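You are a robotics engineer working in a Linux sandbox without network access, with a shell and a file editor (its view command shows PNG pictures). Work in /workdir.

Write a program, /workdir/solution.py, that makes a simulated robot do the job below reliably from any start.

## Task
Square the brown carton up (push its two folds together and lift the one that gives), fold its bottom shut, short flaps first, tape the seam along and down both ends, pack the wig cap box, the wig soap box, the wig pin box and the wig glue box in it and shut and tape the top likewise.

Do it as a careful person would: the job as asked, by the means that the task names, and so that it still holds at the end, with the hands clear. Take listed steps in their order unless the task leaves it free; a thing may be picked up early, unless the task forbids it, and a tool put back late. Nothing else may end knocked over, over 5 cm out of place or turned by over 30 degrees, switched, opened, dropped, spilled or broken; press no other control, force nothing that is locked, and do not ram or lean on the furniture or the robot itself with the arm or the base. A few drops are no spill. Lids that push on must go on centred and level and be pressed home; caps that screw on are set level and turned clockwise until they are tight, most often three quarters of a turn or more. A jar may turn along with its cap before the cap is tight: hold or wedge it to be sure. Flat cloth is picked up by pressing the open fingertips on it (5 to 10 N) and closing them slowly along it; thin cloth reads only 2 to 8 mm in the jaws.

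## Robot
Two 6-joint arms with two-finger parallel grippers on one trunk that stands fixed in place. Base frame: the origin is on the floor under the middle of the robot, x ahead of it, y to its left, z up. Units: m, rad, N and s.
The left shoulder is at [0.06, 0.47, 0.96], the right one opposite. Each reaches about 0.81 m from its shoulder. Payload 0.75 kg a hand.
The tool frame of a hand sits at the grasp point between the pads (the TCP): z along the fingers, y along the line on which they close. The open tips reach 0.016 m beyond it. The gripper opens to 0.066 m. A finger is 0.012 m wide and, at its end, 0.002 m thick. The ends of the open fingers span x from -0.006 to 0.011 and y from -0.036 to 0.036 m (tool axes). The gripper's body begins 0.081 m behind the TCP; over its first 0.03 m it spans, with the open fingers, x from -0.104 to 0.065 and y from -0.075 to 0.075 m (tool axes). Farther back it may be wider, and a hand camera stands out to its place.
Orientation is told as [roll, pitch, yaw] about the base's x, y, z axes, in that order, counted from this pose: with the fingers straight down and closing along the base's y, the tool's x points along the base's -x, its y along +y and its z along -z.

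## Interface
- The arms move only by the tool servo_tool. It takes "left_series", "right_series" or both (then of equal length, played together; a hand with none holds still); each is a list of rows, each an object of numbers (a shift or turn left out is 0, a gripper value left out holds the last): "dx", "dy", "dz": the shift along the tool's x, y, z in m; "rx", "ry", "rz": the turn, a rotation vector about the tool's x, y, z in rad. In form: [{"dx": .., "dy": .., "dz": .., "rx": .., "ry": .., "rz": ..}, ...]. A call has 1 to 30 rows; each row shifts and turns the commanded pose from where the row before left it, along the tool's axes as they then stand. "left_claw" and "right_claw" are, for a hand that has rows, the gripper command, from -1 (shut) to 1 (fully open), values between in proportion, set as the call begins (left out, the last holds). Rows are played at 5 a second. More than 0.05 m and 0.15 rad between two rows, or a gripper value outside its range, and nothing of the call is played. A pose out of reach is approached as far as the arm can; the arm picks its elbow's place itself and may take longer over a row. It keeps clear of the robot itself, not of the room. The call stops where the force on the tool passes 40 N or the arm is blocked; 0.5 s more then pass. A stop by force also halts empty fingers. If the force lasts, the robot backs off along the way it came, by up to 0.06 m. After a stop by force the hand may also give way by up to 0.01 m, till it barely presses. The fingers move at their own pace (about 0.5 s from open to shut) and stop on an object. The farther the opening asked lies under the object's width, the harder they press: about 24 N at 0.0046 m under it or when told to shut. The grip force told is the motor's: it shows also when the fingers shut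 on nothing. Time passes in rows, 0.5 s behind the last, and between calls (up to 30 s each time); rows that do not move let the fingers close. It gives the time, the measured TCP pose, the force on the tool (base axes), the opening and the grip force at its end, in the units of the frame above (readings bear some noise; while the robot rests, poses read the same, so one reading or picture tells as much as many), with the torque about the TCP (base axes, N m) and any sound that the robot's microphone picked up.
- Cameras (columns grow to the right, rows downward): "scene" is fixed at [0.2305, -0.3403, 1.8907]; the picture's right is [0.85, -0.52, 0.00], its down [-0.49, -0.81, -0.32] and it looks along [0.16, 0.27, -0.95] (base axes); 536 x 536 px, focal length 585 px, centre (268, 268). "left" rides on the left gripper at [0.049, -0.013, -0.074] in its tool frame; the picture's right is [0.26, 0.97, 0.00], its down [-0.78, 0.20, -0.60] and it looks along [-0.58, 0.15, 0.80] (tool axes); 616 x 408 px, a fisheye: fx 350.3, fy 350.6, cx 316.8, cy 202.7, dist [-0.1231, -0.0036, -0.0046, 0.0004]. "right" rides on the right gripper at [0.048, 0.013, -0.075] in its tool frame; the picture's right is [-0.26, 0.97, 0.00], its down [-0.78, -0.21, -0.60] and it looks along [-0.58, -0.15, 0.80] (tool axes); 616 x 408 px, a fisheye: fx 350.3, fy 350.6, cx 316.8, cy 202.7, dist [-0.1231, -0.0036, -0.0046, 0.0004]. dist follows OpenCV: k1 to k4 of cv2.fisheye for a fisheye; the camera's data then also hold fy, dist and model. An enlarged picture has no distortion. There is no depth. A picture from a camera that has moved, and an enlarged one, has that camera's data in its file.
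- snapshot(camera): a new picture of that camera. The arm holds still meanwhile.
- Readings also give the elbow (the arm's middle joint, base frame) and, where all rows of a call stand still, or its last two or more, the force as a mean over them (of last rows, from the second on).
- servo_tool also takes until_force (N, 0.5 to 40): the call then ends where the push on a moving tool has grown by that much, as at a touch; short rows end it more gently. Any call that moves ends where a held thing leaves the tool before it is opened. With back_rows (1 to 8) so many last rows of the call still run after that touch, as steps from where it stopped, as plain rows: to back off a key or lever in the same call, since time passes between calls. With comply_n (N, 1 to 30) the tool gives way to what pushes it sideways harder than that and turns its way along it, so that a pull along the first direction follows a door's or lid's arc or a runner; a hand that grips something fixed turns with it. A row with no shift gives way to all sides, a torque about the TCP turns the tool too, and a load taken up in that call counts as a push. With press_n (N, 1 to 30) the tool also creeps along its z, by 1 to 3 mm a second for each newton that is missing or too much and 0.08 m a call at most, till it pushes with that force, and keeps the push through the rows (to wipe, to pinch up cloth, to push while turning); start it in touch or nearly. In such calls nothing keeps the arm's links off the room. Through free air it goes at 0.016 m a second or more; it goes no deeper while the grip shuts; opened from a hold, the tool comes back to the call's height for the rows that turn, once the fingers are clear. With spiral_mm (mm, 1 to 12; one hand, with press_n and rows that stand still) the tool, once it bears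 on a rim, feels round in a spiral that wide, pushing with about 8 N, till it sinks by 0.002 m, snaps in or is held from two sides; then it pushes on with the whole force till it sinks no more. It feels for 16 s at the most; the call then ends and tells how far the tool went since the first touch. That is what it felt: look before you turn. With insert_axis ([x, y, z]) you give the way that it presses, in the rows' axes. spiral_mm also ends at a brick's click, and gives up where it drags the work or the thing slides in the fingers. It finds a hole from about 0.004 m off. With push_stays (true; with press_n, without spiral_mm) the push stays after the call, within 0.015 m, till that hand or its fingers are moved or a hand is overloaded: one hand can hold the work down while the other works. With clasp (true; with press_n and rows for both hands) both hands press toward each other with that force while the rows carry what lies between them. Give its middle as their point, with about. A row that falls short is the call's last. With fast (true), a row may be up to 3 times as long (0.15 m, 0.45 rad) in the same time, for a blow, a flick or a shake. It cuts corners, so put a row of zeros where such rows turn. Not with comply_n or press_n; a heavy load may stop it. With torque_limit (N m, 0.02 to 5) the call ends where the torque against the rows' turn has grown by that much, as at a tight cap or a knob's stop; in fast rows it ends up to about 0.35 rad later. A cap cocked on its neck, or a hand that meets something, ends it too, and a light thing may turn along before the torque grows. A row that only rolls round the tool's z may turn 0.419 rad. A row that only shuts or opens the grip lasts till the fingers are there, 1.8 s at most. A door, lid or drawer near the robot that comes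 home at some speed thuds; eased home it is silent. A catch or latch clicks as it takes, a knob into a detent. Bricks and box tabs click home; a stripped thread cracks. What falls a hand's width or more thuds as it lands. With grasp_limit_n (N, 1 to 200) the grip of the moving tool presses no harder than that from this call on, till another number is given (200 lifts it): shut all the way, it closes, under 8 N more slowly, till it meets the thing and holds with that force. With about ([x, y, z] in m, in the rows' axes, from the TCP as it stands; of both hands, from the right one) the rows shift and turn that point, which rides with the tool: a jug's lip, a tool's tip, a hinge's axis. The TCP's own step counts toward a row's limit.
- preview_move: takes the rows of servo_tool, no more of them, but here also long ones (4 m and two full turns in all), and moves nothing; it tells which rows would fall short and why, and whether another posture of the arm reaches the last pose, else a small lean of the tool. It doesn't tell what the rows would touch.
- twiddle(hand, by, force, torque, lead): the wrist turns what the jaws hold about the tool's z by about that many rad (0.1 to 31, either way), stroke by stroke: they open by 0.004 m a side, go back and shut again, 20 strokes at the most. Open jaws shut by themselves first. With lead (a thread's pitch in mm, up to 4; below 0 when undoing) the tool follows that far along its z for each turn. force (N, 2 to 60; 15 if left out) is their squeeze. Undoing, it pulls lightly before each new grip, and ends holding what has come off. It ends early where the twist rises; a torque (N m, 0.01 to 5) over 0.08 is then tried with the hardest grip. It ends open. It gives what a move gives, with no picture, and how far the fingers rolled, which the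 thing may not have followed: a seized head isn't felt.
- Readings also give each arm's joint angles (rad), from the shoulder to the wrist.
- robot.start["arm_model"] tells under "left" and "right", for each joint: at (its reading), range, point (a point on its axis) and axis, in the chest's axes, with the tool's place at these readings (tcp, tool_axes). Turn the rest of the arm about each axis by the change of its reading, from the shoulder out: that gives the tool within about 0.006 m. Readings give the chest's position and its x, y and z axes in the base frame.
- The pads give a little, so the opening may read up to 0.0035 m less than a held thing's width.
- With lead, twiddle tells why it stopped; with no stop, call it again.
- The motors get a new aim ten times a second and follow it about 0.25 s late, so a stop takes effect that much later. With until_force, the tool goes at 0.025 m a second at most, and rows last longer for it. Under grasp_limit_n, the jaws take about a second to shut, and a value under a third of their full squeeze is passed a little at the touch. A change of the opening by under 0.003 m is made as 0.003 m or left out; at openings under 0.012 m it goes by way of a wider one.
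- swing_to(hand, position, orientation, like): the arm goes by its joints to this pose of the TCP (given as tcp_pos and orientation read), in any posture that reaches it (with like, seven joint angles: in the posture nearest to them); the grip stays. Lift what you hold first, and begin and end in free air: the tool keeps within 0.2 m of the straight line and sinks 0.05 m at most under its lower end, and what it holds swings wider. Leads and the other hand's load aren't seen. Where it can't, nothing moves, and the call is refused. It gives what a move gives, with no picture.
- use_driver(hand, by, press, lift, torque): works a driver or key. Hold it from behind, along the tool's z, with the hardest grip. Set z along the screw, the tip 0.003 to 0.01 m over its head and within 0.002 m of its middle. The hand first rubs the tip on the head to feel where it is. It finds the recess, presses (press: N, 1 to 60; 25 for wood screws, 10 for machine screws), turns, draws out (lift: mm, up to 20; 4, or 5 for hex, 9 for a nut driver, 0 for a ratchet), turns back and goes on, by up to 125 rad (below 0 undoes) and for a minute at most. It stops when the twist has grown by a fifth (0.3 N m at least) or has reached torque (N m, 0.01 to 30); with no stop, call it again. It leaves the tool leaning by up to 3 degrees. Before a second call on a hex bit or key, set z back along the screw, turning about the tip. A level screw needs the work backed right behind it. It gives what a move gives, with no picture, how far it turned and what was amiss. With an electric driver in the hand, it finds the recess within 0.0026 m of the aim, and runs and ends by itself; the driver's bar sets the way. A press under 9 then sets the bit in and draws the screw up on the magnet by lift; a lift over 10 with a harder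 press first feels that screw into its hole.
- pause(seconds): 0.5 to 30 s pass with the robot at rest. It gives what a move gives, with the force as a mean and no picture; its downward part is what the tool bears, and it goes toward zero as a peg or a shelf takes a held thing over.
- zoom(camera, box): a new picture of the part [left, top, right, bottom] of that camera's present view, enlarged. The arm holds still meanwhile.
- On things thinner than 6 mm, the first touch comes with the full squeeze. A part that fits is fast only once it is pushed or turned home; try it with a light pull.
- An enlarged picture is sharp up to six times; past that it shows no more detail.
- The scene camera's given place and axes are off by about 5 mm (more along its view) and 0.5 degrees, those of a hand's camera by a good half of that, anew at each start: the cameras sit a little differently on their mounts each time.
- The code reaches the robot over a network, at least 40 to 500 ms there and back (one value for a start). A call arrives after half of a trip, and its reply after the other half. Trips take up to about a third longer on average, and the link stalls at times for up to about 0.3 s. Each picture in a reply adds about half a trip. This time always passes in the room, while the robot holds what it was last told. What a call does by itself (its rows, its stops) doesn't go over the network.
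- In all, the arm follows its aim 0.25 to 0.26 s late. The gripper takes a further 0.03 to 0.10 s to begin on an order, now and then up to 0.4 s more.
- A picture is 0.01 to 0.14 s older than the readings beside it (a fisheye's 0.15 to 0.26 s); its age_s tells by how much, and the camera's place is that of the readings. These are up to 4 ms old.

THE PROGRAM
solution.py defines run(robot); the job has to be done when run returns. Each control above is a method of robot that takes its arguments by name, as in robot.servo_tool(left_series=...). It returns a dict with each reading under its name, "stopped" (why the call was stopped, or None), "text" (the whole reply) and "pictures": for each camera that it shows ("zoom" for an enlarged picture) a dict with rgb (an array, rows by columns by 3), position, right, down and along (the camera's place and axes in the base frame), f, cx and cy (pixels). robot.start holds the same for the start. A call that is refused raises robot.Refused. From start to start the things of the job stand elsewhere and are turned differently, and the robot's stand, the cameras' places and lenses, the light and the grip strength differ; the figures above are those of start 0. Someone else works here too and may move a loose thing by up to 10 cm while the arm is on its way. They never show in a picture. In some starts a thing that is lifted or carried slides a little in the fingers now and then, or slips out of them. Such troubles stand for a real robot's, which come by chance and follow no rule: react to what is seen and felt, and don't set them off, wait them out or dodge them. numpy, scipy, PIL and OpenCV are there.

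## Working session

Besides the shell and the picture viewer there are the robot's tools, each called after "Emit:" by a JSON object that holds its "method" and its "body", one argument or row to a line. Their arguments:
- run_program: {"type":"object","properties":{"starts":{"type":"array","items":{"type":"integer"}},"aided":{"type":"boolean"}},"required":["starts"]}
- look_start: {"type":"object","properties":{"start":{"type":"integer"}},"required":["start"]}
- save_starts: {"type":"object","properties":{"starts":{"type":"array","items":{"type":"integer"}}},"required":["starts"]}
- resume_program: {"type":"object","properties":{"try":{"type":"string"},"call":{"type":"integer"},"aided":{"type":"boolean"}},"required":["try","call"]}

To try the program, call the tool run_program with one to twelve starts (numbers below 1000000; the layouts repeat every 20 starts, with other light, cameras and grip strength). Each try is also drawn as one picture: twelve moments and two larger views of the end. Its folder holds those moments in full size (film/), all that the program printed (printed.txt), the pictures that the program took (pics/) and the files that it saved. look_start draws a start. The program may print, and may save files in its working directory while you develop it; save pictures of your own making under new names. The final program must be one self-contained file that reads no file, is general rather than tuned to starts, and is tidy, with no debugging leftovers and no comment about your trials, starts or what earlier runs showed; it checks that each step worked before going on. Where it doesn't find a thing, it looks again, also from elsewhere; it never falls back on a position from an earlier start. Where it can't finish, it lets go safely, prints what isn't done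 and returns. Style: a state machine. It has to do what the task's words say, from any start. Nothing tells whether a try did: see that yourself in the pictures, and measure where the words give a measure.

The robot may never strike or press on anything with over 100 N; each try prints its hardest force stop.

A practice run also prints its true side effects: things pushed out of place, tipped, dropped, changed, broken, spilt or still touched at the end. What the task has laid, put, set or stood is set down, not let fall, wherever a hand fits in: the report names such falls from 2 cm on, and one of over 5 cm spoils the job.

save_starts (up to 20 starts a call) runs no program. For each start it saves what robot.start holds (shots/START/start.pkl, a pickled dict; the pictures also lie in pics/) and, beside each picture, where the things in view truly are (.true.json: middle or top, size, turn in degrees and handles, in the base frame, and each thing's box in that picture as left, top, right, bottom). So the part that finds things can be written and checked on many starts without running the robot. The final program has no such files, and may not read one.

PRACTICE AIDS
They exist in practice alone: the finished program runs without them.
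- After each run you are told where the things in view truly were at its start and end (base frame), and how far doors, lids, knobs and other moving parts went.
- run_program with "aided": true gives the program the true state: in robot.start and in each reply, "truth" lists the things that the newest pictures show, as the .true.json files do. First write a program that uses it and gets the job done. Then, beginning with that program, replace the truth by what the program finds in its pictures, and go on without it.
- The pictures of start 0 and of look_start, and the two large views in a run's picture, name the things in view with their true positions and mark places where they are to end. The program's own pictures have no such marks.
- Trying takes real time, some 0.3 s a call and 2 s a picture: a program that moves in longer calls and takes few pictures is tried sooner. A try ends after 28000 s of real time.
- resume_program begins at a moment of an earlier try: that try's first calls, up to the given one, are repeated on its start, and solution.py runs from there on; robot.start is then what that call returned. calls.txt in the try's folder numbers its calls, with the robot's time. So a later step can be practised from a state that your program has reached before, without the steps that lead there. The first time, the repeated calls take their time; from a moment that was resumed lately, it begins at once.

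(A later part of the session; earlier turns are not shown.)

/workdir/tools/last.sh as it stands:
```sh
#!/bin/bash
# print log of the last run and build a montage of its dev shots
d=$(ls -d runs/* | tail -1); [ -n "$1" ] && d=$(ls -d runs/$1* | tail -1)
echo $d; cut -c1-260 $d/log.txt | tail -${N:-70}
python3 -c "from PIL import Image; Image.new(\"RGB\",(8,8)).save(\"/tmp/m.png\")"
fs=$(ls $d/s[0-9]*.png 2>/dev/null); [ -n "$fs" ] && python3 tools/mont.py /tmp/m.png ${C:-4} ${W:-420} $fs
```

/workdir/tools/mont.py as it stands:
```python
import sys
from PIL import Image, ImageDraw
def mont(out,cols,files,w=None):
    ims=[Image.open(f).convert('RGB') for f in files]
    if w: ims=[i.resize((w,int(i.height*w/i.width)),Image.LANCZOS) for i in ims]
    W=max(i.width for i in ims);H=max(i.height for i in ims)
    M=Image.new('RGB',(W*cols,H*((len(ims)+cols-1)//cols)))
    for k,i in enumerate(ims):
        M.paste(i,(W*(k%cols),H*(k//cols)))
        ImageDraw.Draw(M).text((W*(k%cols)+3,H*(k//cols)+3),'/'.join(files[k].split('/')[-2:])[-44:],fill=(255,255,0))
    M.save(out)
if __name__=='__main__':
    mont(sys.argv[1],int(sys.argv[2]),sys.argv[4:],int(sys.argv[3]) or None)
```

Emit:
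{"method": "run_program", "body": {
  "starts": [2],
  "aided": true
}}

```text
start 2: the program ran to its end; ended at 32 s after 25 calls; force stops 0; side effects: none; picture: runs/012_start2/film.png
truly, at the start (base frame, m): brown carton middle [0.5, 0.065, 0.742], turned -90.0 degrees; wig cap box middle [0.386, -0.372, 0.761], turned -78.0 degrees; brown carton inside top [0.455, 0.065, 0.818], turned -90.0 degrees; wig soap box middle [0.47, -0.351, 0.76], turned -76.0 degrees; wig pin box middle [0.549, -0.331, 0.758], turned -75.0 degrees; wig glue box middle [0.619, -0.313, 0.759], turned -73.0 degrees; brown carton left bottom flap middle [0.415, 0.1, 0.748], turned to 0.0 degrees (shut 90.0, open 0.0); brown carton front bottom flap middle [0.411, 0.065, 0.742], turned to 0.0 degrees (shut 90.0, open 0.0); brown carton back bottom flap middle [0.411, -0.085, 0.751], turned to 0.0 degrees (shut 90.0, open 0.0); brown carton left wall middle [0.5, 0.1, 0.748], turned to 2.0 degrees (shut 90.0, open 0.0); brown carton back wall middle [0.5, -0.085, 0.751], turned to 178.0 degrees (shut 90.0, open 0.0); order tray middle [0.503, -0.343, 0.745], turned -76.0 degrees; brown carton left top flap middle [0.585, 0.1, 0.748], turned to 0.0 degrees (shut 90.0, open 0.0); brown carton front top flap middle [0.589, 0.065, 0.742], turned to 0.0 degrees (shut 90.0, open 0.0); brown carton back top flap middle [0.589, -0.085, 0.751], turned to 0.0 degrees (shut 90.0, open 0.0); red tape gun middle [0.505, 0.308, 0.773], turned -1.0 degrees
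truly, at the end (base frame, m): wig cap box middle [0.386, -0.372, 0.761], turned -78.0 degrees; brown carton inside top [0.453, 0.041, 0.818], turned -90.0 degrees; wig soap box middle [0.47, -0.351, 0.76], turned -76.0 degrees; wig pin box middle [0.549, -0.331, 0.758], turned -75.0 degrees; wig glue box middle [0.619, -0.313, 0.759], turned -73.0 degrees; brown carton left wall middle [0.497, 0.078, 0.761], turned to 12.2 degrees (shut 90.0, open 0.0); packing tray middle [0.51, 0.308, 0.745], turned -91.0 degrees; brown carton left bottom flap middle [0.412, 0.078, 0.761], turned to -0.0 degrees (shut 90.0, open 0.0); brown carton left top flap middle [0.582, 0.079, 0.761], turned to -0.0 degrees (shut 90.0, open 0.0); red tape gun middle [0.505, 0.308, 0.773], turned -1.0 degrees; brown carton right wall middle [0.499, -0.143, 0.758], turned to 12.2 degrees (shut 90.0, open 0.0); order tray middle [0.503, -0.343, 0.745], turned -76.0 degrees; brown carton back wall middle [0.498, -0.105, 0.777], turned to 167.8 degrees (shut 90.0, open 0.0); brown carton front bottom flap middle [0.408, 0.041, 0.742], turned to 0.4 degrees (shut 90.0, open 0.0); brown carton front top flap middle [0.586, 0.042, 0.742], turned to 0.3 degrees (shut 90.0, open 0.0); brown carton right bottom flap middle [0.414, -0.143, 0.758], turned to -0.0 degrees (shut 90.0, open 0.0)
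truly, parts that move: brown carton left bottom flap turns from 90 (shut) to 0 (open) degrees: 0 at the start, 0 to 0 on the way, -0 at the end; brown carton front bottom flap turns from 90 (shut) to 0 (open) degrees: 0 at the start, 0 to 0.4 on the way, 0.4 at the end; brown carton back bottom flap turns from 90 (shut) to 0 (open) degrees: 0 at the start, 0 to 0 on the way, 0 at the end; brown carton left wall turns from 90 (shut) to 0 (open) degrees: 2 at the start, 2 to 46 on the way, 12.2 at the end; brown carton back wall turns from 90 (shut) to 0 (open) degrees: 178 at the start, 134 to 178 on the way, 167.8 at the end; brown carton left top flap turns from 90 (shut) to 0 (open) degrees: 0 at the start, 0 to 0 on the way, -0 at the end; brown carton front top flap turns from 90 (shut) to 0 (open) degrees: 0 at the start, 0 to 0.3 on the way, 0.3 at the end; brown carton back top flap turns from 90 (shut) to 0 (open) degrees: 0 at the start, 0 to 0 on the way, 0 at the end
```

```bash
cd /workdir; C=4 W=360 N=30 tools/last.sh
```

```text
runs/012_start2
[8 t12] contact L 503,186,765 m 3,6,1 F -20,14,10 w65 R 502,-206,761 m 2,-5,-2 F -12,-10,7 w66 | lw=2 [0.5, 0.067, 0.742] y-90.0 t0
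== checkpoint contact 8
[9 t13] pressed L 503,185,766 m 3,-1,2 F 13,19,-4 w66 R 500,-204,762 m 0,1,-1 F 5,-20,-5 w66 | lw=2 [0.499, 0.067, 0.742] y-91.0 t0
[10 t14] a 5 L 503,185,766 m 3,-1,2 F 2,24,-4 w66 R 501,-203,775 m 1,2,4 F 2,-22,-8 w66 | lw=6.3 [0.498, 0.067, 0.742] y-91.0 t0
[11 t15] a 9 L 502,185,766 m 2,0,2 F 3,23,-2 w66 R 501,-201,785 m 1,3,4 F 4,-22,-8 w66 | lw=10.3 [0.498, 0.067, 0.742] y-91.0 t0
[12 t16] a 14 L 503,185,766 m 3,1,2 F -7,25,2 w66 R 499,-199,797 m -1,4,3 F -1,-21,-6 w66 | lw=14.7 [0.498, 0.067, 0.742] y-91.0 t0
[15 t18] a 20 L 501,183,766 m 1,2,1 F -16,26,7 w66 R 499,-196,812 m -1,4,3 F 0,-17,-6 w66 | lw=20.5 [0.497, 0.064, 0.742] y-91.0 t0
[16 t20] a 30 L 502,176,766 m 2,2,2 F -17,23,6 w66 R 500,-190,836 m 0,5,3 F 1,-12,-4 w66 | lw=30.6 [0.497, 0.057, 0.742] y-91.0 t0
[19 t22] a 45 L 501,163,766 m 1,3,2 F -16,18,6 w66 R 498,-179,866 m -2,5,2 F 0,-8,-3 w66 | lw=45.4 [0.497, 0.043, 0.743] y-91.0 t0
== checkpoint a45 21
[22 t24] unpressed L 502,162,765 m 2,2,1 F -11,9,9 w66 R 501,-184,868 m 1,0,4 F 6,2,-7 w66 | lw=42.3 [0.497, 0.041, 0.745] y-90.0 t1
[24 t26] released L 501,179,769 m 1,-1,0 F 17,-9,-9 w66 R 499,-244,864 m -1,0,0 F 16,8,-4 w66 | lw=12.2 [0.497, 0.041, 0.742] y-90.0 t0
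[25 t32]  L 501,179,769 m 1,-1,0 F 17,-9,-9 w66 R 499,-244,864 m -1,0,0 F 16,8,-4 w66 | lw=12.2 [0.497, 0.041, 0.742] y-90.0 t0
```

View /tmp/m.png

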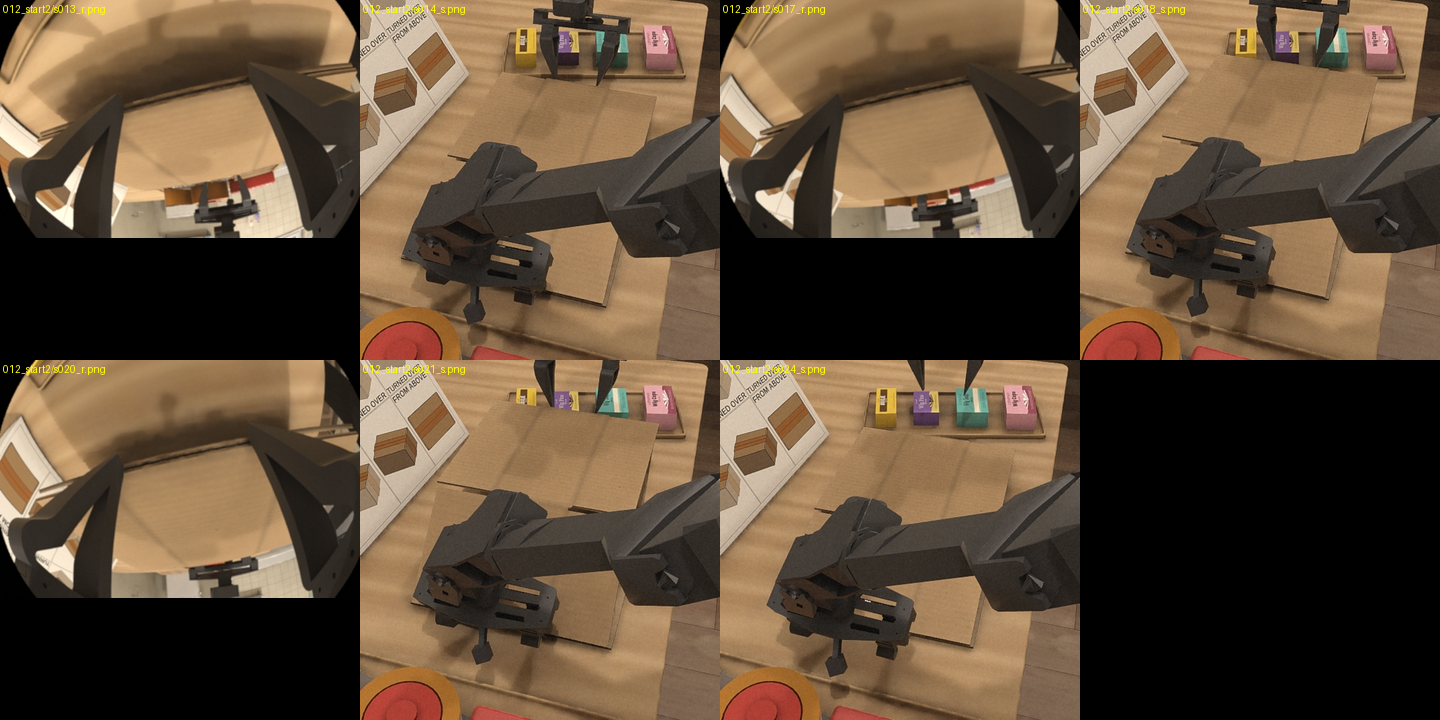

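```bash
cd /workdir; ls -la . src exp tools runs
```

```text
.:
total 60
drwxr-xr-x  9 agent agent  4096 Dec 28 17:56 .
drwxr-xr-x 22 root  root   4096 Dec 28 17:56 ..
drwxr-xr-x  2 agent agent  4096 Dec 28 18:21 exp
drwxr-xr-x  2 agent agent  4096 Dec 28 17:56 pics
drwxr-xr-x 16 agent agent  4096 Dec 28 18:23 runs
drwxr-xr-x 22 agent agent  4096 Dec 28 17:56 shots
-rw-r--r--  1 agent agent 17266 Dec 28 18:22 solution.py
drwxr-xr-x  2 agent agent  4096 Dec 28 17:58 src
drwxr-xr-x  3 agent agent  4096 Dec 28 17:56 start0
drwxr-xr-x  2 agent agent  4096 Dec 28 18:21 tools

exp:
total 28
drwxr-xr-x 2 agent agent 4096 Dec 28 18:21 .
drwxr-xr-x 9 agent agent 4096 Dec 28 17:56 ..
-rw-r--r-- 1 agent agent 3595 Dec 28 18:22 dev.py
-rw-r--r-- 1 agent agent 2084 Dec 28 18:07 e1.py
-rw-r--r-- 1 agent agent 3508 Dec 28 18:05 e2.py
-rw-r--r-- 1 agent agent 2277 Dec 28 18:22 e3.py
-rw-r--r-- 1 agent agent 1807 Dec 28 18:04 ident.py

runs:
total 64
drwxr-xr-x 16 agent agent 4096 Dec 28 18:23 .
drwxr-xr-x  9 agent agent 4096 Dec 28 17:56 ..
drwxr-xr-x  2 agent agent 4096 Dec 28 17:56 002_start0
drwxr-xr-x  2 agent agent 4096 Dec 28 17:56 002_start10
drwxr-xr-x  2 agent agent 4096 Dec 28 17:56 002_start11
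drwxr-xr-x  2 agent agent 4096 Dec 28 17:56 002_start4
drwxr-xr-x  2 agent agent 4096 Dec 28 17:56 003_start0
drwxr-xr-x  4 agent agent 4096 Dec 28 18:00 004_start0
drwxr-xr-x  4 agent agent 4096 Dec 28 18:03 005_start0
drwxr-xr-x  4 agent agent 4096 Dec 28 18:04 006_start0
drwxr-xr-x  4 agent agent 4096 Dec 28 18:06 007_start0
drwxr-xr-x  4 agent agent 4096 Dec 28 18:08 008_start0
drwxr-xr-x  4 agent agent 4096 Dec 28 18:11 009_start0
drwxr-xr-x  4 agent agent 4096 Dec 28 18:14 010_start2
drwxr-xr-x  4 agent agent 4096 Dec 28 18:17 011_start2
drwxr-xr-x  4 agent agent 4096 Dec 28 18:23 012_start2

src:
total 20
drwxr-xr-x 2 agent agent 4096 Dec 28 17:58 .
drwxr-xr-x 9 agent agent 4096 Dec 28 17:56 ..
-rw-r--r-- 1 agent agent 3711 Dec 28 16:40 a_base.py
-rw-r--r-- 1 agent agent 7673 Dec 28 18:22 b_arms.py

tools:
total 28
drwxr-xr-x 2 agent agent 4096 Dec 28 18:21 .
drwxr-xr-x 9 agent agent 4096 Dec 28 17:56 ..
-rw-r--r-- 1 agent agent  594 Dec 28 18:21 hist.py
-rwxr-xr-x 1 agent agent  390 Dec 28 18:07 last.sh
-rw-r--r-- 1 agent agent  534 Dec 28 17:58 mk.py
-rw-r--r-- 1 agent agent  645 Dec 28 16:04 mont.py
-rw-r--r-- 1 agent agent 1958 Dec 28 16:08 rect.py
```

```bash
cd /workdir; cat src/a_base.py src/b_arms.py
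```

```text
import numpy as np
import cv2
from scipy.optimize import least_squares
from scipy.spatial.transform import Rotation

X, Y, Z = np.eye(3)
HANDS = ("left", "right")
SIDE = {"left": 1.0, "right": -1.0}
DOWN = np.diag([-1.0, 1.0, -1.0])
rad = np.radians


# ---------------------------------------------------------------- geometry

def unit(v):
    v = np.asarray(v, float)
    return v / (np.linalg.norm(v, axis=-1, keepdims=True) + 1e-12)


def rot(axis, angle=1.0):
    return cv2.Rodrigues(np.asarray(axis, float) * angle)[0]


def rotvec(R):
    return Rotation.from_matrix(R).as_rotvec()


def pose(p=(0, 0, 0), R=None):
    T = np.eye(4)
    T[:3, 3] = p
    if R is not None:
        T[:3, :3] = R
    return T


def inv(T):
    return pose(-T[:3, :3].T @ T[:3, 3], T[:3, :3].T)


def apply(T, points):
    return np.asarray(points, float) @ T[:3, :3].T + T[:3, 3]


def shifted(T, d):
    return pose(T[:3, 3] + d, T[:3, :3])


def aim(along, closing):
    """Tool axes with the fingers along one direction, closing as nearly as can be along another."""
    z = unit(along)
    y = unit(closing - z * (z @ closing))
    return np.column_stack([np.cross(y, z), y, z])


def blend(A, B, t):
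    turn = rotvec(A[:3, :3].T @ B[:3, :3])
    return pose(A[:3, 3] * (1 - t) + B[:3, 3] * t, A[:3, :3] @ rot(turn, t))


def gap(A, B):
    return np.linalg.norm(A[:3, 3] - B[:3, 3]), np.linalg.norm(rotvec(A[:3, :3].T @ B[:3, :3]))


def wrap(a, period=2 * np.pi):
    return (a + period / 2) % period - period / 2


# ---------------------------------------------------------------- arm kinematics

UPPER, ELBOW_SET, FOREARM, HAND = 0.3, 0.06, 0.3, 0.2
Q_LOW = np.array([-3.05, -1.81, 0.04, -3.05, -1.83, -3.05])
Q_HIGH = np.array([3.05, 1.22, 3.10, 3.05, 2.19, 3.05])


def shoulder(hand):
    return np.array([0.06, 0.47 * SIDE[hand], 0.96])


def forward(hand, q):
    """Tool pose for six joint angles, all counted as on the right arm."""
    base = rot(Z, q[0])
    fore = base @ rot(Y, q[1] + q[2])
    R = fore @ rot(Z, q[3]) @ rot(Y, q[4]) @ rot(Z, q[5])
    elbow = shoulder(hand) + base @ rot(Y, q[1]) @ [ELBOW_SET, 0, UPPER]
    return pose(elbow + FOREARM * fore[:, 2] + HAND * R[:, 2], R)


def inverse(hand, T, near):
    """Joint angles for a tool pose, in the wrist posture nearest to the given angles."""
    w = T[:3, 3] - HAND * T[:3, 2] - shoulder(hand)
    upper, bend = np.hypot(UPPER, ELBOW_SET), np.arctan2(ELBOW_SET, UPPER)
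    elbow = np.arccos(np.clip((w @ w - upper ** 2 - FOREARM ** 2) / (2 * upper * FOREARM), -1, 1))
    lean = np.arctan2(np.hypot(w[0], w[1]), w[2])
    lean -= np.arctan2(FOREARM * np.sin(elbow), upper + FOREARM * np.cos(elbow))
    arm = [np.arctan2(w[1], w[0]), lean - bend, elbow + bend]
    M = (rot(Z, arm[0]) @ rot(Y, arm[1] + arm[2])).T @ T[:3, :3]
    options = []
    for s in (1, -1):
        wrist = [np.arctan2(s * M[1, 2], s * M[0, 2]), s * np.arccos(np.clip(M[2, 2], -1, 1)),
                 np.arctan2(s * M[2, 1], -s * M[2, 0])]
        q = np.array(arm + wrist)
        options.append(near + wrap(q - near))
    return min(options, key=lambda q: np.abs(q - near).sum())


def read_pose(reply, hand):
    R = Rotation.from_euler("xyz", reply[hand + "_orientation"]).as_matrix() @ DOWN
    return pose(reply[hand + "_tcp_pos"], R)


def read_joints(reply, hand):
    s = -SIDE[hand]
    return np.array(reply[hand + "_joint angles"])[[0, 1, 3, 4, 5, 6]] * [s, 1, 1, s, 1, s]


def rows_for(start, path):
    rows = []
    for T in path:
        step = inv(start) @ T
        values = np.r_[step[:3, 3], rotvec(step[:3, :3])]
        rows.append(dict(zip(("dx", "dy", "dz", "rx", "ry", "rz"), map(float, values))))
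        start = T
    return rows


# ---------------------------------------------------------------- motion

STIFFNESS = np.array([140.0, 110.0, 380.0, 60.0, 120.0, 20.0])
JAW = 0.066
TIP = 0.016
TABLE = 0.74


class Trouble(Exception):
    """A step did not work out."""


def yielding(hand, q, T):
    """How far each joint sags under the arm's weight, and how far its friction holds it back."""
    base, top = rot(Z, q[0]), shoulder(hand)
    out = base[:, 0]
    elbow = top + base @ rot(Y, q[1]) @ [ELBOW_SET, 0, UPPER]
    wrist, palm = T[:3, 3] - HAND * T[:3, 2], T[:3, 3] - 0.1 * T[:3, 2]
    fore = base @ rot(Y, q[1] + q[2])
    droop = np.cross(T[:3, 2], -Z)
    at_shoulder = ((palm - top) + 0.8 * (wrist - top) + 0.9 * (elbow - top)) @ out
    at_elbow = ((palm - elbow) + 0.6 * (wrist - elbow)) @ out
    sag = [0, 1 + 22.5 * at_shoulder, 14 * at_elbow, 6.5 * droop @ fore[:, 2], 4 * droop @ (fore @ rot(Z, q[3]))[:, 1], 0]
    friction = [3, 6.4 + 14.5 * abs(at_shoulder), 4.6 + 7 * abs(at_elbow), 4.5, 4, 3]
    return np.array(sag) / 1000, np.array(friction) / 1000


def torques(hand, q, T, force):
    """The joint torques with which the tool exerts a force."""
    base, top, tip = rot(Z, q[0]), shoulder(hand), T[:3, 3]
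    elbow = top + base @ rot(Y, q[1]) @ [ELBOW_SET, 0, UPPER]
    wrist, fore = tip - HAND * T[:3, 2], base @ rot(Y, q[1] + q[2])
    axes = [Z, base[:, 1], base[:, 1], fore[:, 2], (fore @ rot(Z, q[3]))[:, 1], T[:3, 2]]
    return np.array([a @ np.cross(tip - p, force) for a, p in zip(axes, [top, top, elbow, wrist, wrist, wrist])])


class Arm:
    """What was commanded of one arm, and where it was read to be."""

    def __init__(self, hand):
        self.hand = hand
        self.lead = np.zeros(6)
        self.trim = np.zeros(6)
        self.push = np.zeros(3)
        self.sent = self.goal = self.q = None

    def read(self, reply):
        self.at = read_pose(reply, self.hand)
        self.joints = inverse(self.hand, self.at, read_joints(reply, self.hand))
        self.width = reply[self.hand + "_grip_width"]
        self.force = np.array(reply[self.hand + "_contact_force"])

    def command_for(self, T):
        """The pose to ask for so that the arm, held back by its friction, comes to T."""
        q = inverse(self.hand, T, self.q)
        sag, self.friction = yielding(self.hand, q, T)
        self.lead = np.clip(self.lead + 5.0 * (q - self.q), -self.friction, self.friction)
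        self.trim *= np.exp(-np.abs(q - self.q).max() / 0.3)
        self.q, self.goal = q, T
        give = torques(self.hand, q, T, self.push) / STIFFNESS
        return forward(self.hand, q - sag + give + self.lead + self.trim)

    def restart(self, sent):
        """Go on from where the arm is, given what it was last commanded."""
        self.sent, self.goal, self.q = sent, self.at, self.joints
        self.lead, self.trim, self.push = np.zeros(6), np.zeros(6), np.zeros(3)

    def miss(self):
        return self.at[:3, 3] - self.goal[:3, 3]


class Body:
    """Both arms, moved along paths that are given in the base frame."""

    def __init__(self, robot):
        self.robot = robot
        self.arms = {hand: Arm(hand) for hand in HANDS}
        self.take(robot.start)

    def __getitem__(self, hand):
        return self.arms[hand]

    def take(self, reply):
        self.reply = reply
        for arm in self.arms.values():
            arm.read(reply)
        return reply

    def swing(self, hand, T, like=None):
        """Go by the joints to a pose; afterwards the commanded pose is known exactly."""
        arm = self[hand]
        q = inverse(hand, T, arm.joints if like is None else like)
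        s = -SIDE[hand]
        angles = Rotation.from_matrix(T[:3, :3] @ DOWN).as_euler("xyz")
        self.take(self.robot.swing_to(hand=hand, position=T[:3, 3].tolist(), orientation=angles.tolist(),
                                      like=np.insert(q * [s, 1, 1, s, 1, s], 2, 0.0).tolist()))
        arm.restart(T)

    def play(self, commands, claws, **options):
        count = max(len(c) for c in commands.values())
        for first in range(0, count, 30):
            call = dict(options)
            for hand, path in commands.items():
                arm, part = self[hand], path[first:first + 30]
                call[hand + "_series"] = rows_for(arm.sent, part)
                arm.sent = part[-1]
                if hand in claws:
                    call[hand + "_claw"] = float(np.clip(2 * claws[hand] / JAW - 1, -1, 1))
            if self.take(self.robot.servo_tool(**call))["stopped"]:
                for hand in commands:
                    arm = self[hand]
                    arm.restart(forward(hand, arm.joints - yielding(hand, arm.joints, arm.at)[0]))
                raise Trouble("the move was stopped: %s" % self.reply["stopped"])

    def move(self, speed=0.12, claws=None, push=None, rows=1, **paths):
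        """Run hands through equally many poses, in step with each other.

        push gives the forces that hands are to exert at the end; they grow evenly on the way.
        """
        paths = {h: [self[h].goal] + (p if isinstance(p, list) else [p]) for h, p in paths.items()}
        legs = len(next(iter(paths.values()))) - 1
        cost = [max(max(d / (0.2 * speed), a / min(0.1, speed)) for d, a in (gap(p[i], p[i + 1]) for p in paths.values()))
                for i in range(legs)]
        marks = np.r_[0, np.cumsum(np.array(cost) + 1e-6)]
        count = max(int(np.ceil(marks[-1])), rows)
        shares = np.linspace(0, 1, count + 1)[1:]
        places = np.interp(shares * marks[-1], marks, np.arange(legs + 1))
        commands = {}
        for hand, path in paths.items():
            arm = self[hand]
            before = arm.push
            after = np.asarray((push or {}).get(hand, before), float)
            commands[hand] = []
            for share, place in zip(shares, places):
                leg = min(int(place), legs - 1)
                arm.push = before + (after - before) * share
                commands[hand].append(arm.command_for(blend(path[leg], path[leg + 1], place - leg)))
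        self.play(commands, claws or {})

    def settle(self, *hands, within=0.0015, tries=3):
        """Work off what the free hands still lack of their goals."""
        for _ in range(tries):
            commands = {}
            for hand in hands:
                arm = self[hand]
                if np.linalg.norm(arm.miss()) > within:
                    lack = arm.q - arm.joints
                    turned = (lack * arm.lead < 0) & (np.abs(lack) > 0.002)
                    arm.trim += np.clip(lack, -0.03, 0.03) * np.where(turned, 0.5, 1.0)
                    arm.lead = np.where(turned, np.sign(lack) * arm.friction * 0.8, arm.lead)
                    commands[hand] = [arm.command_for(arm.goal)] * 2
            if not commands:
                return
            self.play(commands, {})

    def grip(self, rows=4, limit=None, **widths):
        options = {} if limit is None else {"grasp_limit_n": limit}
        self.play({hand: [self[hand].sent] * rows for hand in widths}, widths, **options)

    def touch(self, hand, way, most, first=0.004, step=0.004, lag=0.0035):
        """Creep on until the hand stays behind its goal; returns the pose at which it bears."""
        arm = self[hand]
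        start, slack, gone = arm.goal, arm.miss() @ way, first
        while gone < most + step:
            self.move(0.03, **{hand: shifted(start, way * gone)})
            if arm.miss() @ way < min(slack, 0.0) - lag:
                reached = (arm.at[:3, 3] - start[:3, 3]) @ way
                return shifted(start, way * reached)
            gone += step
        return None
```

```bash
cd /workdir; cat exp/dev.py exp/e3.py tools/mk.py tools/last.sh tools/rect.py
```

```text
# ---- DEV
import pickle, time, base64, zlib
np.set_printoptions(precision=4, suppress=True, linewidth=200)
LOG = open('log.txt', 'w')
BODY = []
def log(*a):
    print(*a, file=LOG); LOG.flush()
KNOWN = ('time', 'tcp_pos', 'orientation', 'contact_force', 'mean force', 'wrist_torque', 'grip_width', 'grip_force', 'joint angles', '_elbow', "z of", 'chest position', 'chest axes', 'taken', 'stops so far')
class Spy:
    def __init__(self, robot, n=0):
        self.r = robot; self.start = robot.start; self.n = n; self.Refused = robot.Refused
        self.truth = {}; self.hist = []; self.t = 0; self.see(robot.start); self.shots = []
    def see(self, r):
        self.t = r.get('time', self.t)
        self.fresh = {t['name'].replace('brown carton ', ''): t for t in r.get('truth', [])}
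        self.truth.update(self.fresh)
    def __getattr__(self, k):
        f = getattr(self.r, k)
        def g(**kw):
            r = f(**kw); self.n += 1; self.see(r)
            extra = [l for l in r['text'].split('\n') if not l.split(':')[0].endswith(KNOWN) and 'of its own' not in l]
            if extra: log('  .. call', self.n, k, extra)
            arms = {h: dict(BODY[0][h].__dict__) for h in HANDS} if BODY else None
            with open('hist.pkl', 'ab') as o: pickle.dump((self.n, k, {a: b for a, b in r.items() if a not in ('pictures',)}, arms), o)
            return r
        return g
def flaps(robot):
    return ' '.join('%s=%.4g' % (''.join(w[0] for w in k.split()), v['now']) for k, v in sorted(robot.fresh.items()) if 'now' in v and not (k in ('back wall', 'right wall') and 'left wall' in robot.fresh) and (abs(v['now']) > 0.6))
def thing(robot, k):
    t = robot.truth.get(k)
    return None if t is None else '%s%s y%s t%s' % ('' if k in robot.fresh else 'OLD', t.get('centre', t.get('top')), t.get('yaw'), t.get('tilt'))
def status(b, tag=''):
    r = b.robot
    I = lambda v: ','.join('%d' % round(x) for x in v)
    log('[%d t%.0f] %s' % (r.n, r.t, tag), ' '.join('%s %s m %s F %s w%.0f' % (h[0].upper(), I(b[h].at[:3, 3] * 1000), I(b[h].miss() * 1000), I(b[h].force), b[h].width * 1000) for h in HANDS if b[h].goal is not None), '|', flaps(r), thing(r, 'brown carton') or '')
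def shot(b, name, at=None, size=0.25, cam='scene'):
    from PIL import Image, ImageDraw
    r = b.robot
    if at is None:
        p = r.snapshot(camera=cam)['pictures'][cam]
    else:
        c = SCENE; d = np.array(at) - c['position']; z = d @ c['along']
        u, v = c['cx'] + c['f'] * (d @ c['right']) / z, c['cy'] + c['f'] * (d @ c['down']) / z; h = min(size * c['f'] / z, 267)
        u, v = np.clip(u, h, 536 - h), np.clip(v, h, 536 - h)
        p = r.zoom(camera='scene', box=[int(u - h), int(v - h), int(u + h), int(v + h)])['pictures']['zoom']
    Image.fromarray(p['rgb']).save('s%03d_%s.png' % (r.n, name))
    return p
def checkpoint(b, name, extra=None):
    pickle.dump(dict(n=b.robot.n, arms={h: b[h].__dict__ for h in HANDS}, scene={k: v for k, v in SCENE.items() if k != 'rgb'}, extra=extra, truth=b.robot.truth), open('ck_%s.pkl' % name, 'wb'))
    log('== checkpoint', name, b.robot.n)
def begin(robot):
    global SCENE
    if CK is None:
        b = Body(Spy(robot)); SCENE = robot.start['pictures']['scene']; BODY.append(b); return b, None
    ck = pickle.loads(zlib.decompress(base64.b64decode(CK)))
    b = Body.__new__(Body); b.robot = Spy(robot, ck['n']); b.arms = {h: Arm(h) for h in HANDS}
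    for h in HANDS: b[h].__dict__.update(ck['arms'][h])
    SCENE = ck['scene']; b.robot.truth = {**ck['truth'], **b.robot.truth}
    BODY.append(b)
    return b, ck['extra']
def tip_pose(tip, R, offset=(0, 0, TIP)):
    return pose(np.asarray(tip) - R @ offset, R)
def run(robot):
    b, _ = begin(robot); robot = b.robot
    like = np.array([0, 0, 1.5, 0, 1.5, 0])
    c = np.array(robot.truth['back wall']['centre']) + [0, 0.15, 0]; c[2] = TABLE
    L = lambda dy, z, e: tip_pose(c + [0, 0.11 + dy, z], aim([0, -np.cos(rad(e)), -np.sin(rad(e))], X), (0.006, 0, TIP))
    Rr = lambda dy, z, e: tip_pose(c + [0, -0.26 + dy, z], aim([0, np.cos(rad(e)), -np.sin(rad(e))], -X), (0.006, 0, TIP))
    eL, eR, h = 63, 60, 0.002
    b.swing('left', L(0.03, 0.15, 70), like)
    b.swing('right', Rr(-0.02, 0.15, 60), like)
    b.move(left=[L(0.025, 0.03, eL), L(0.022, 0.009, eL)], right=[Rr(-0.025, 0.03, eR), Rr(-0.022, 0.009, eR)])
    zl = b.touch('left', -Z, 0.03, 0.008)[2, 3] - L(0, 0, eL)[2, 3]
    zr = b.touch('right', -Z, 0.03, 0.008)[2, 3] - Rr(0, 0, eR)[2, 3]
    b.move(0.03, left=L(0.022, zl + 0.0005, eL), right=Rr(-0.022, zr + h, eR))
    b.move(0.03, left=L(0.003, zl, eL), right=Rr(-0.003, zr + h, eR)); status(b, 'contact')
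    yl, yr = 0.003 + b['left'].miss()[1], -0.003 + b['right'].miss()[1]
    checkpoint(b, 'contact', (c, zl, zr, yl, yr))
    for hnd in HANDS: b[hnd].goal = shifted(b[hnd].goal, Y * b[hnd].miss()[1]); b[hnd].q = inverse(hnd, b[hnd].goal, b[hnd].q); b[hnd].lead[:] = 0
    b.move(rows=4, left=b['left'].goal, right=b['right'].goal, push=dict(left=-22 * Y, right=22 * Y)); status(b, 'pressed')
    for a, F in ((5, 22), (9, 22), (14, 20), (20, 16), (30, 12), (45, 9)):
        t = rad(a); d = 0.15 * (1 - np.cos(t)); u = unit([0, 0.37 - d, -0.15 * np.sin(t)])
        b.move(0.03, left=L(yl - d * 0.6, zl, eL), right=Rr(yr + d * 0.4, zr + h + 0.15 * np.sin(t) - 0.005, eR + a * 0.3), push=dict(left=-F * Y, right=F * u)); status(b, 'a %d' % a)
        if a in (14, 30, 45): shot(b, 'r', cam='right'); shot(b, 's', c - 0.07 * Y, 0.25)
    checkpoint(b, 'a45', (c, zl, zr, yl, yr))
    b.move(0.03, rows=4, left=b['left'].goal, right=b['right'].goal, push=dict(left=0 * Y, right=0 * Y)); status(b, 'unpressed')
    b.move(0.05, left=shifted(b['left'].goal, 0.02 * Y + 0.005 * Z), right=shifted(b['right'].goal, -0.06 * Y)); shot(b, 's', c - 0.07 * Y, 0.25); status(b, 'released')
    robot.pause(seconds=5); status(b)
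# usage: mk.py EXPFILE [RUN CKNAME]
import sys,glob,base64,zlib,pickle
src=''.join(open(f).read() for f in sorted(glob.glob('src/[a-y]_*.py')))
ck='None'
if len(sys.argv)>2:
    run=glob.glob('runs/%s*'%sys.argv[2])[0]
    raw=open('%s/ck_%s.pkl'%(run,sys.argv[3]),'rb').read()
    ck=repr(base64.b64encode(zlib.compress(raw)).decode())
    print('resume',run,'call',pickle.loads(raw)['n'])
out=src+open('exp/dev.py').read()+'CK = %s\n'%ck+open(sys.argv[1]).read()
compile(out,'solution.py','exec')
open('solution.py','w').write(out)
#!/bin/bash
# print log of the last run and build a montage of its dev shots
d=$(ls -d runs/* | tail -1); [ -n "$1" ] && d=$(ls -d runs/$1* | tail -1)
echo $d; cut -c1-260 $d/log.txt | tail -${N:-70}
python3 -c "from PIL import Image; Image.new(\"RGB\",(8,8)).save(\"/tmp/m.png\")"
fs=$(ls $d/s[0-9]*.png 2>/dev/null); [ -n "$fs" ] && python3 tools/mont.py /tmp/m.png ${C:-4} ${W:-420} $fs
import json,numpy as np,cv2
from PIL import Image
def load(p):
    c=json.load(open(p.replace('.png','.json')))
    for k in('position','right','down','along'): c[k]=np.array(c[k])
    c['rgb']=np.array(Image.open(p).convert('RGB')); return c
def proj(c,P):
    d=np.asarray(P,float)-c['position']
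    x,y,z=d@c['right'],d@c['down'],d@c['along']
    if c.get('model')=='fisheye':
        r=np.hypot(x,y)+1e-12; t=np.arctan2(r,z); k=c['dist']
        td=t*(1+k[0]*t**2+k[1]*t**4+k[2]*t**6+k[3]*t**8)
        return np.stack([c['cx']+c['f']*td*x/r,c['cy']+c['fy']*td*y/r],-1)
    return np.stack([c['cx']+c['f']*x/z,c['cy']+c.get('fy',c['f'])*y/z],-1)
def ray(c,u,v):
    x,y=(u-c['cx'])/c['f'],(v-c['cy'])/c.get('fy',c['f'])
    if c.get('model')=='fisheye':
        td=np.hypot(x,y);t=td;k=c['dist']
        for _ in range(30): t=td/(1+k[0]*t**2+k[1]*t**4+k[2]*t**6+k[3]*t**8)
        d=np.sin(t)*(x*c['right']+y*c['down'])/max(td,1e-9)+np.cos(t)*c['along']
    else: d=x*c['right']+y*c['down']+c['along']
    return d/np.linalg.norm(d)
def hit(c,u,v,z):
    d=ray(c,u,v); return c['position']+d*(z-c['position'][2])/d[2]
def plan(c,o,ex,ey,W,H,res):
    u,v=np.meshgrid(np.arange(W)-W/2,np.arange(H)-H/2)
    P=np.array(o)+u[...,None]*res*np.array(ex)-v[...,None]*res*np.array(ey)
    m=proj(c,P).astype(np.float32)-0.5
    return cv2.remap(c['rgb'],m[...,0],m[...,1],cv2.INTER_CUBIC)
def grid(im,res,step=0.01):
    H,W=im.shape[:2]; o=im.copy()
    for k in range(-60,61):
        x=int(round(W/2+k*step/res)); y=int(round(H/2-k*step/res))
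        col=(255,255,255) if k%5 else (0,255,255)
        cv2.line(o,(x,0),(x,H),col,1); cv2.line(o,(0,y),(W,y),col,1)
    o=cv2.addWeighted(o,0.25,im,0.75,0)
    for k in range(-60,61,5):
        x=int(round(W/2+k*step/res)); y=int(round(H/2-k*step/res))
        cv2.putText(o,str(int(round(k*step*1000))),(x+2,12),0,0.4,(0,0,255)); cv2.putText(o,str(int(round(k*step*1000))),(2,y-2),0,0.4,(0,0,255))
    return o
```

View /workdir/start0/pics/000_scene.png

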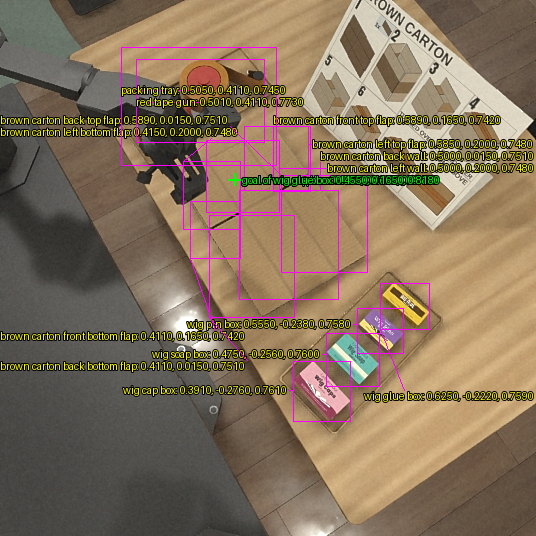

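```bash
cd /workdir
cat runs/012_start2/log.txt | cut -c1-220; ls runs/012_start2 runs/012_start2/film; cat shots/2/*/000_scene.true.json 2>/dev/null | head -c 200; ls shots/2 shots/2/*
```

```text
[8 t12] contact L 503,186,765 m 3,6,1 F -20,14,10 w65 R 502,-206,761 m 2,-5,-2 F -12,-10,7 w66 | lw=2 [0.5, 0.067, 0.742] y-90.0 t0
== checkpoint contact 8
[9 t13] pressed L 503,185,766 m 3,-1,2 F 13,19,-4 w66 R 500,-204,762 m 0,1,-1 F 5,-20,-5 w66 | lw=2 [0.499, 0.067, 0.742] y-91.0 t0
[10 t14] a 5 L 503,185,766 m 3,-1,2 F 2,24,-4 w66 R 501,-203,775 m 1,2,4 F 2,-22,-8 w66 | lw=6.3 [0.498, 0.067, 0.742] y-91.0 t0
[11 t15] a 9 L 502,185,766 m 2,0,2 F 3,23,-2 w66 R 501,-201,785 m 1,3,4 F 4,-22,-8 w66 | lw=10.3 [0.498, 0.067, 0.742] y-91.0 t0
[12 t16] a 14 L 503,185,766 m 3,1,2 F -7,25,2 w66 R 499,-199,797 m -1,4,3 F -1,-21,-6 w66 | lw=14.7 [0.498, 0.067, 0.742] y-91.0 t0
[15 t18] a 20 L 501,183,766 m 1,2,1 F -16,26,7 w66 R 499,-196,812 m -1,4,3 F 0,-17,-6 w66 | lw=20.5 [0.497, 0.064, 0.742] y-91.0 t0
[16 t20] a 30 L 502,176,766 m 2,2,2 F -17,23,6 w66 R 500,-190,836 m 0,5,3 F 1,-12,-4 w66 | lw=30.6 [0.497, 0.057, 0.742] y-91.0 t0
[19 t22] a 45 L 501,163,766 m 1,3,2 F -16,18,6 w66 R 498,-179,866 m -2,5,2 F 0,-8,-3 w66 | lw=45.4 [0.497, 0.043, 0.743] y-91.0 t0
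== checkpoint a45 21
[22 t24] unpressed L 502,162,765 m 2,2,1 F -11,9,9 w66 R 501,-184,868 m 1,0,4 F 6,2,-7 w66 | lw=42.3 [0.497, 0.041, 0.745] y-90.0 t1
[24 t26] released L 501,179,769 m 1,-1,0 F 17,-9,-9 w66 R 499,-244,864 m -1,0,0 F 16,8,-4 w66 | lw=12.2 [0.497, 0.041, 0.742] y-90.0 t0
[25 t32]  L 501,179,769 m 1,-1,0 F 17,-9,-9 w66 R 499,-244,864 m -1,0,0 F 16,8,-4 w66 | lw=12.2 [0.497, 0.041, 0.742] y-90.0 t0
runs/012_start2:
calls.txt
ck_a45.pkl
ck_contact.pkl
film
film.png
hist.pkl
log.txt
pics
printed.txt
s013_r.png
s014_s.png
s017_r.png
s018_s.png
s020_r.png
s021_s.png
s024_s.png
solution.py

runs/012_start2/film:
00_0s.png
01_7s.png
02_7s.png
03_12s.png
04_12s.png
05_17s.png
06_17s.png
07_22s.png
08_22s.png
09_32s.png
10_32s.png
11_32s.png
{"time_s": 0.0, "things": [{"name": "brown carton", "centre": [0.5, 0.065, 0.742], "size": [0.22, 0.101, 0.004], "yaw": -90.0, "tilt": 0, "foot_top_z": [0.74, 0.743], "box": [181, 374, 280, 456]}, {"nshots/2/start.pkl

shots/2:
pics
start.pkl

shots/2/pics:
000_left.json
000_left.png
000_left.true.json
000_right.json
000_right.png
000_right.true.json
000_scene.json
000_scene.png
000_scene.true.json
```

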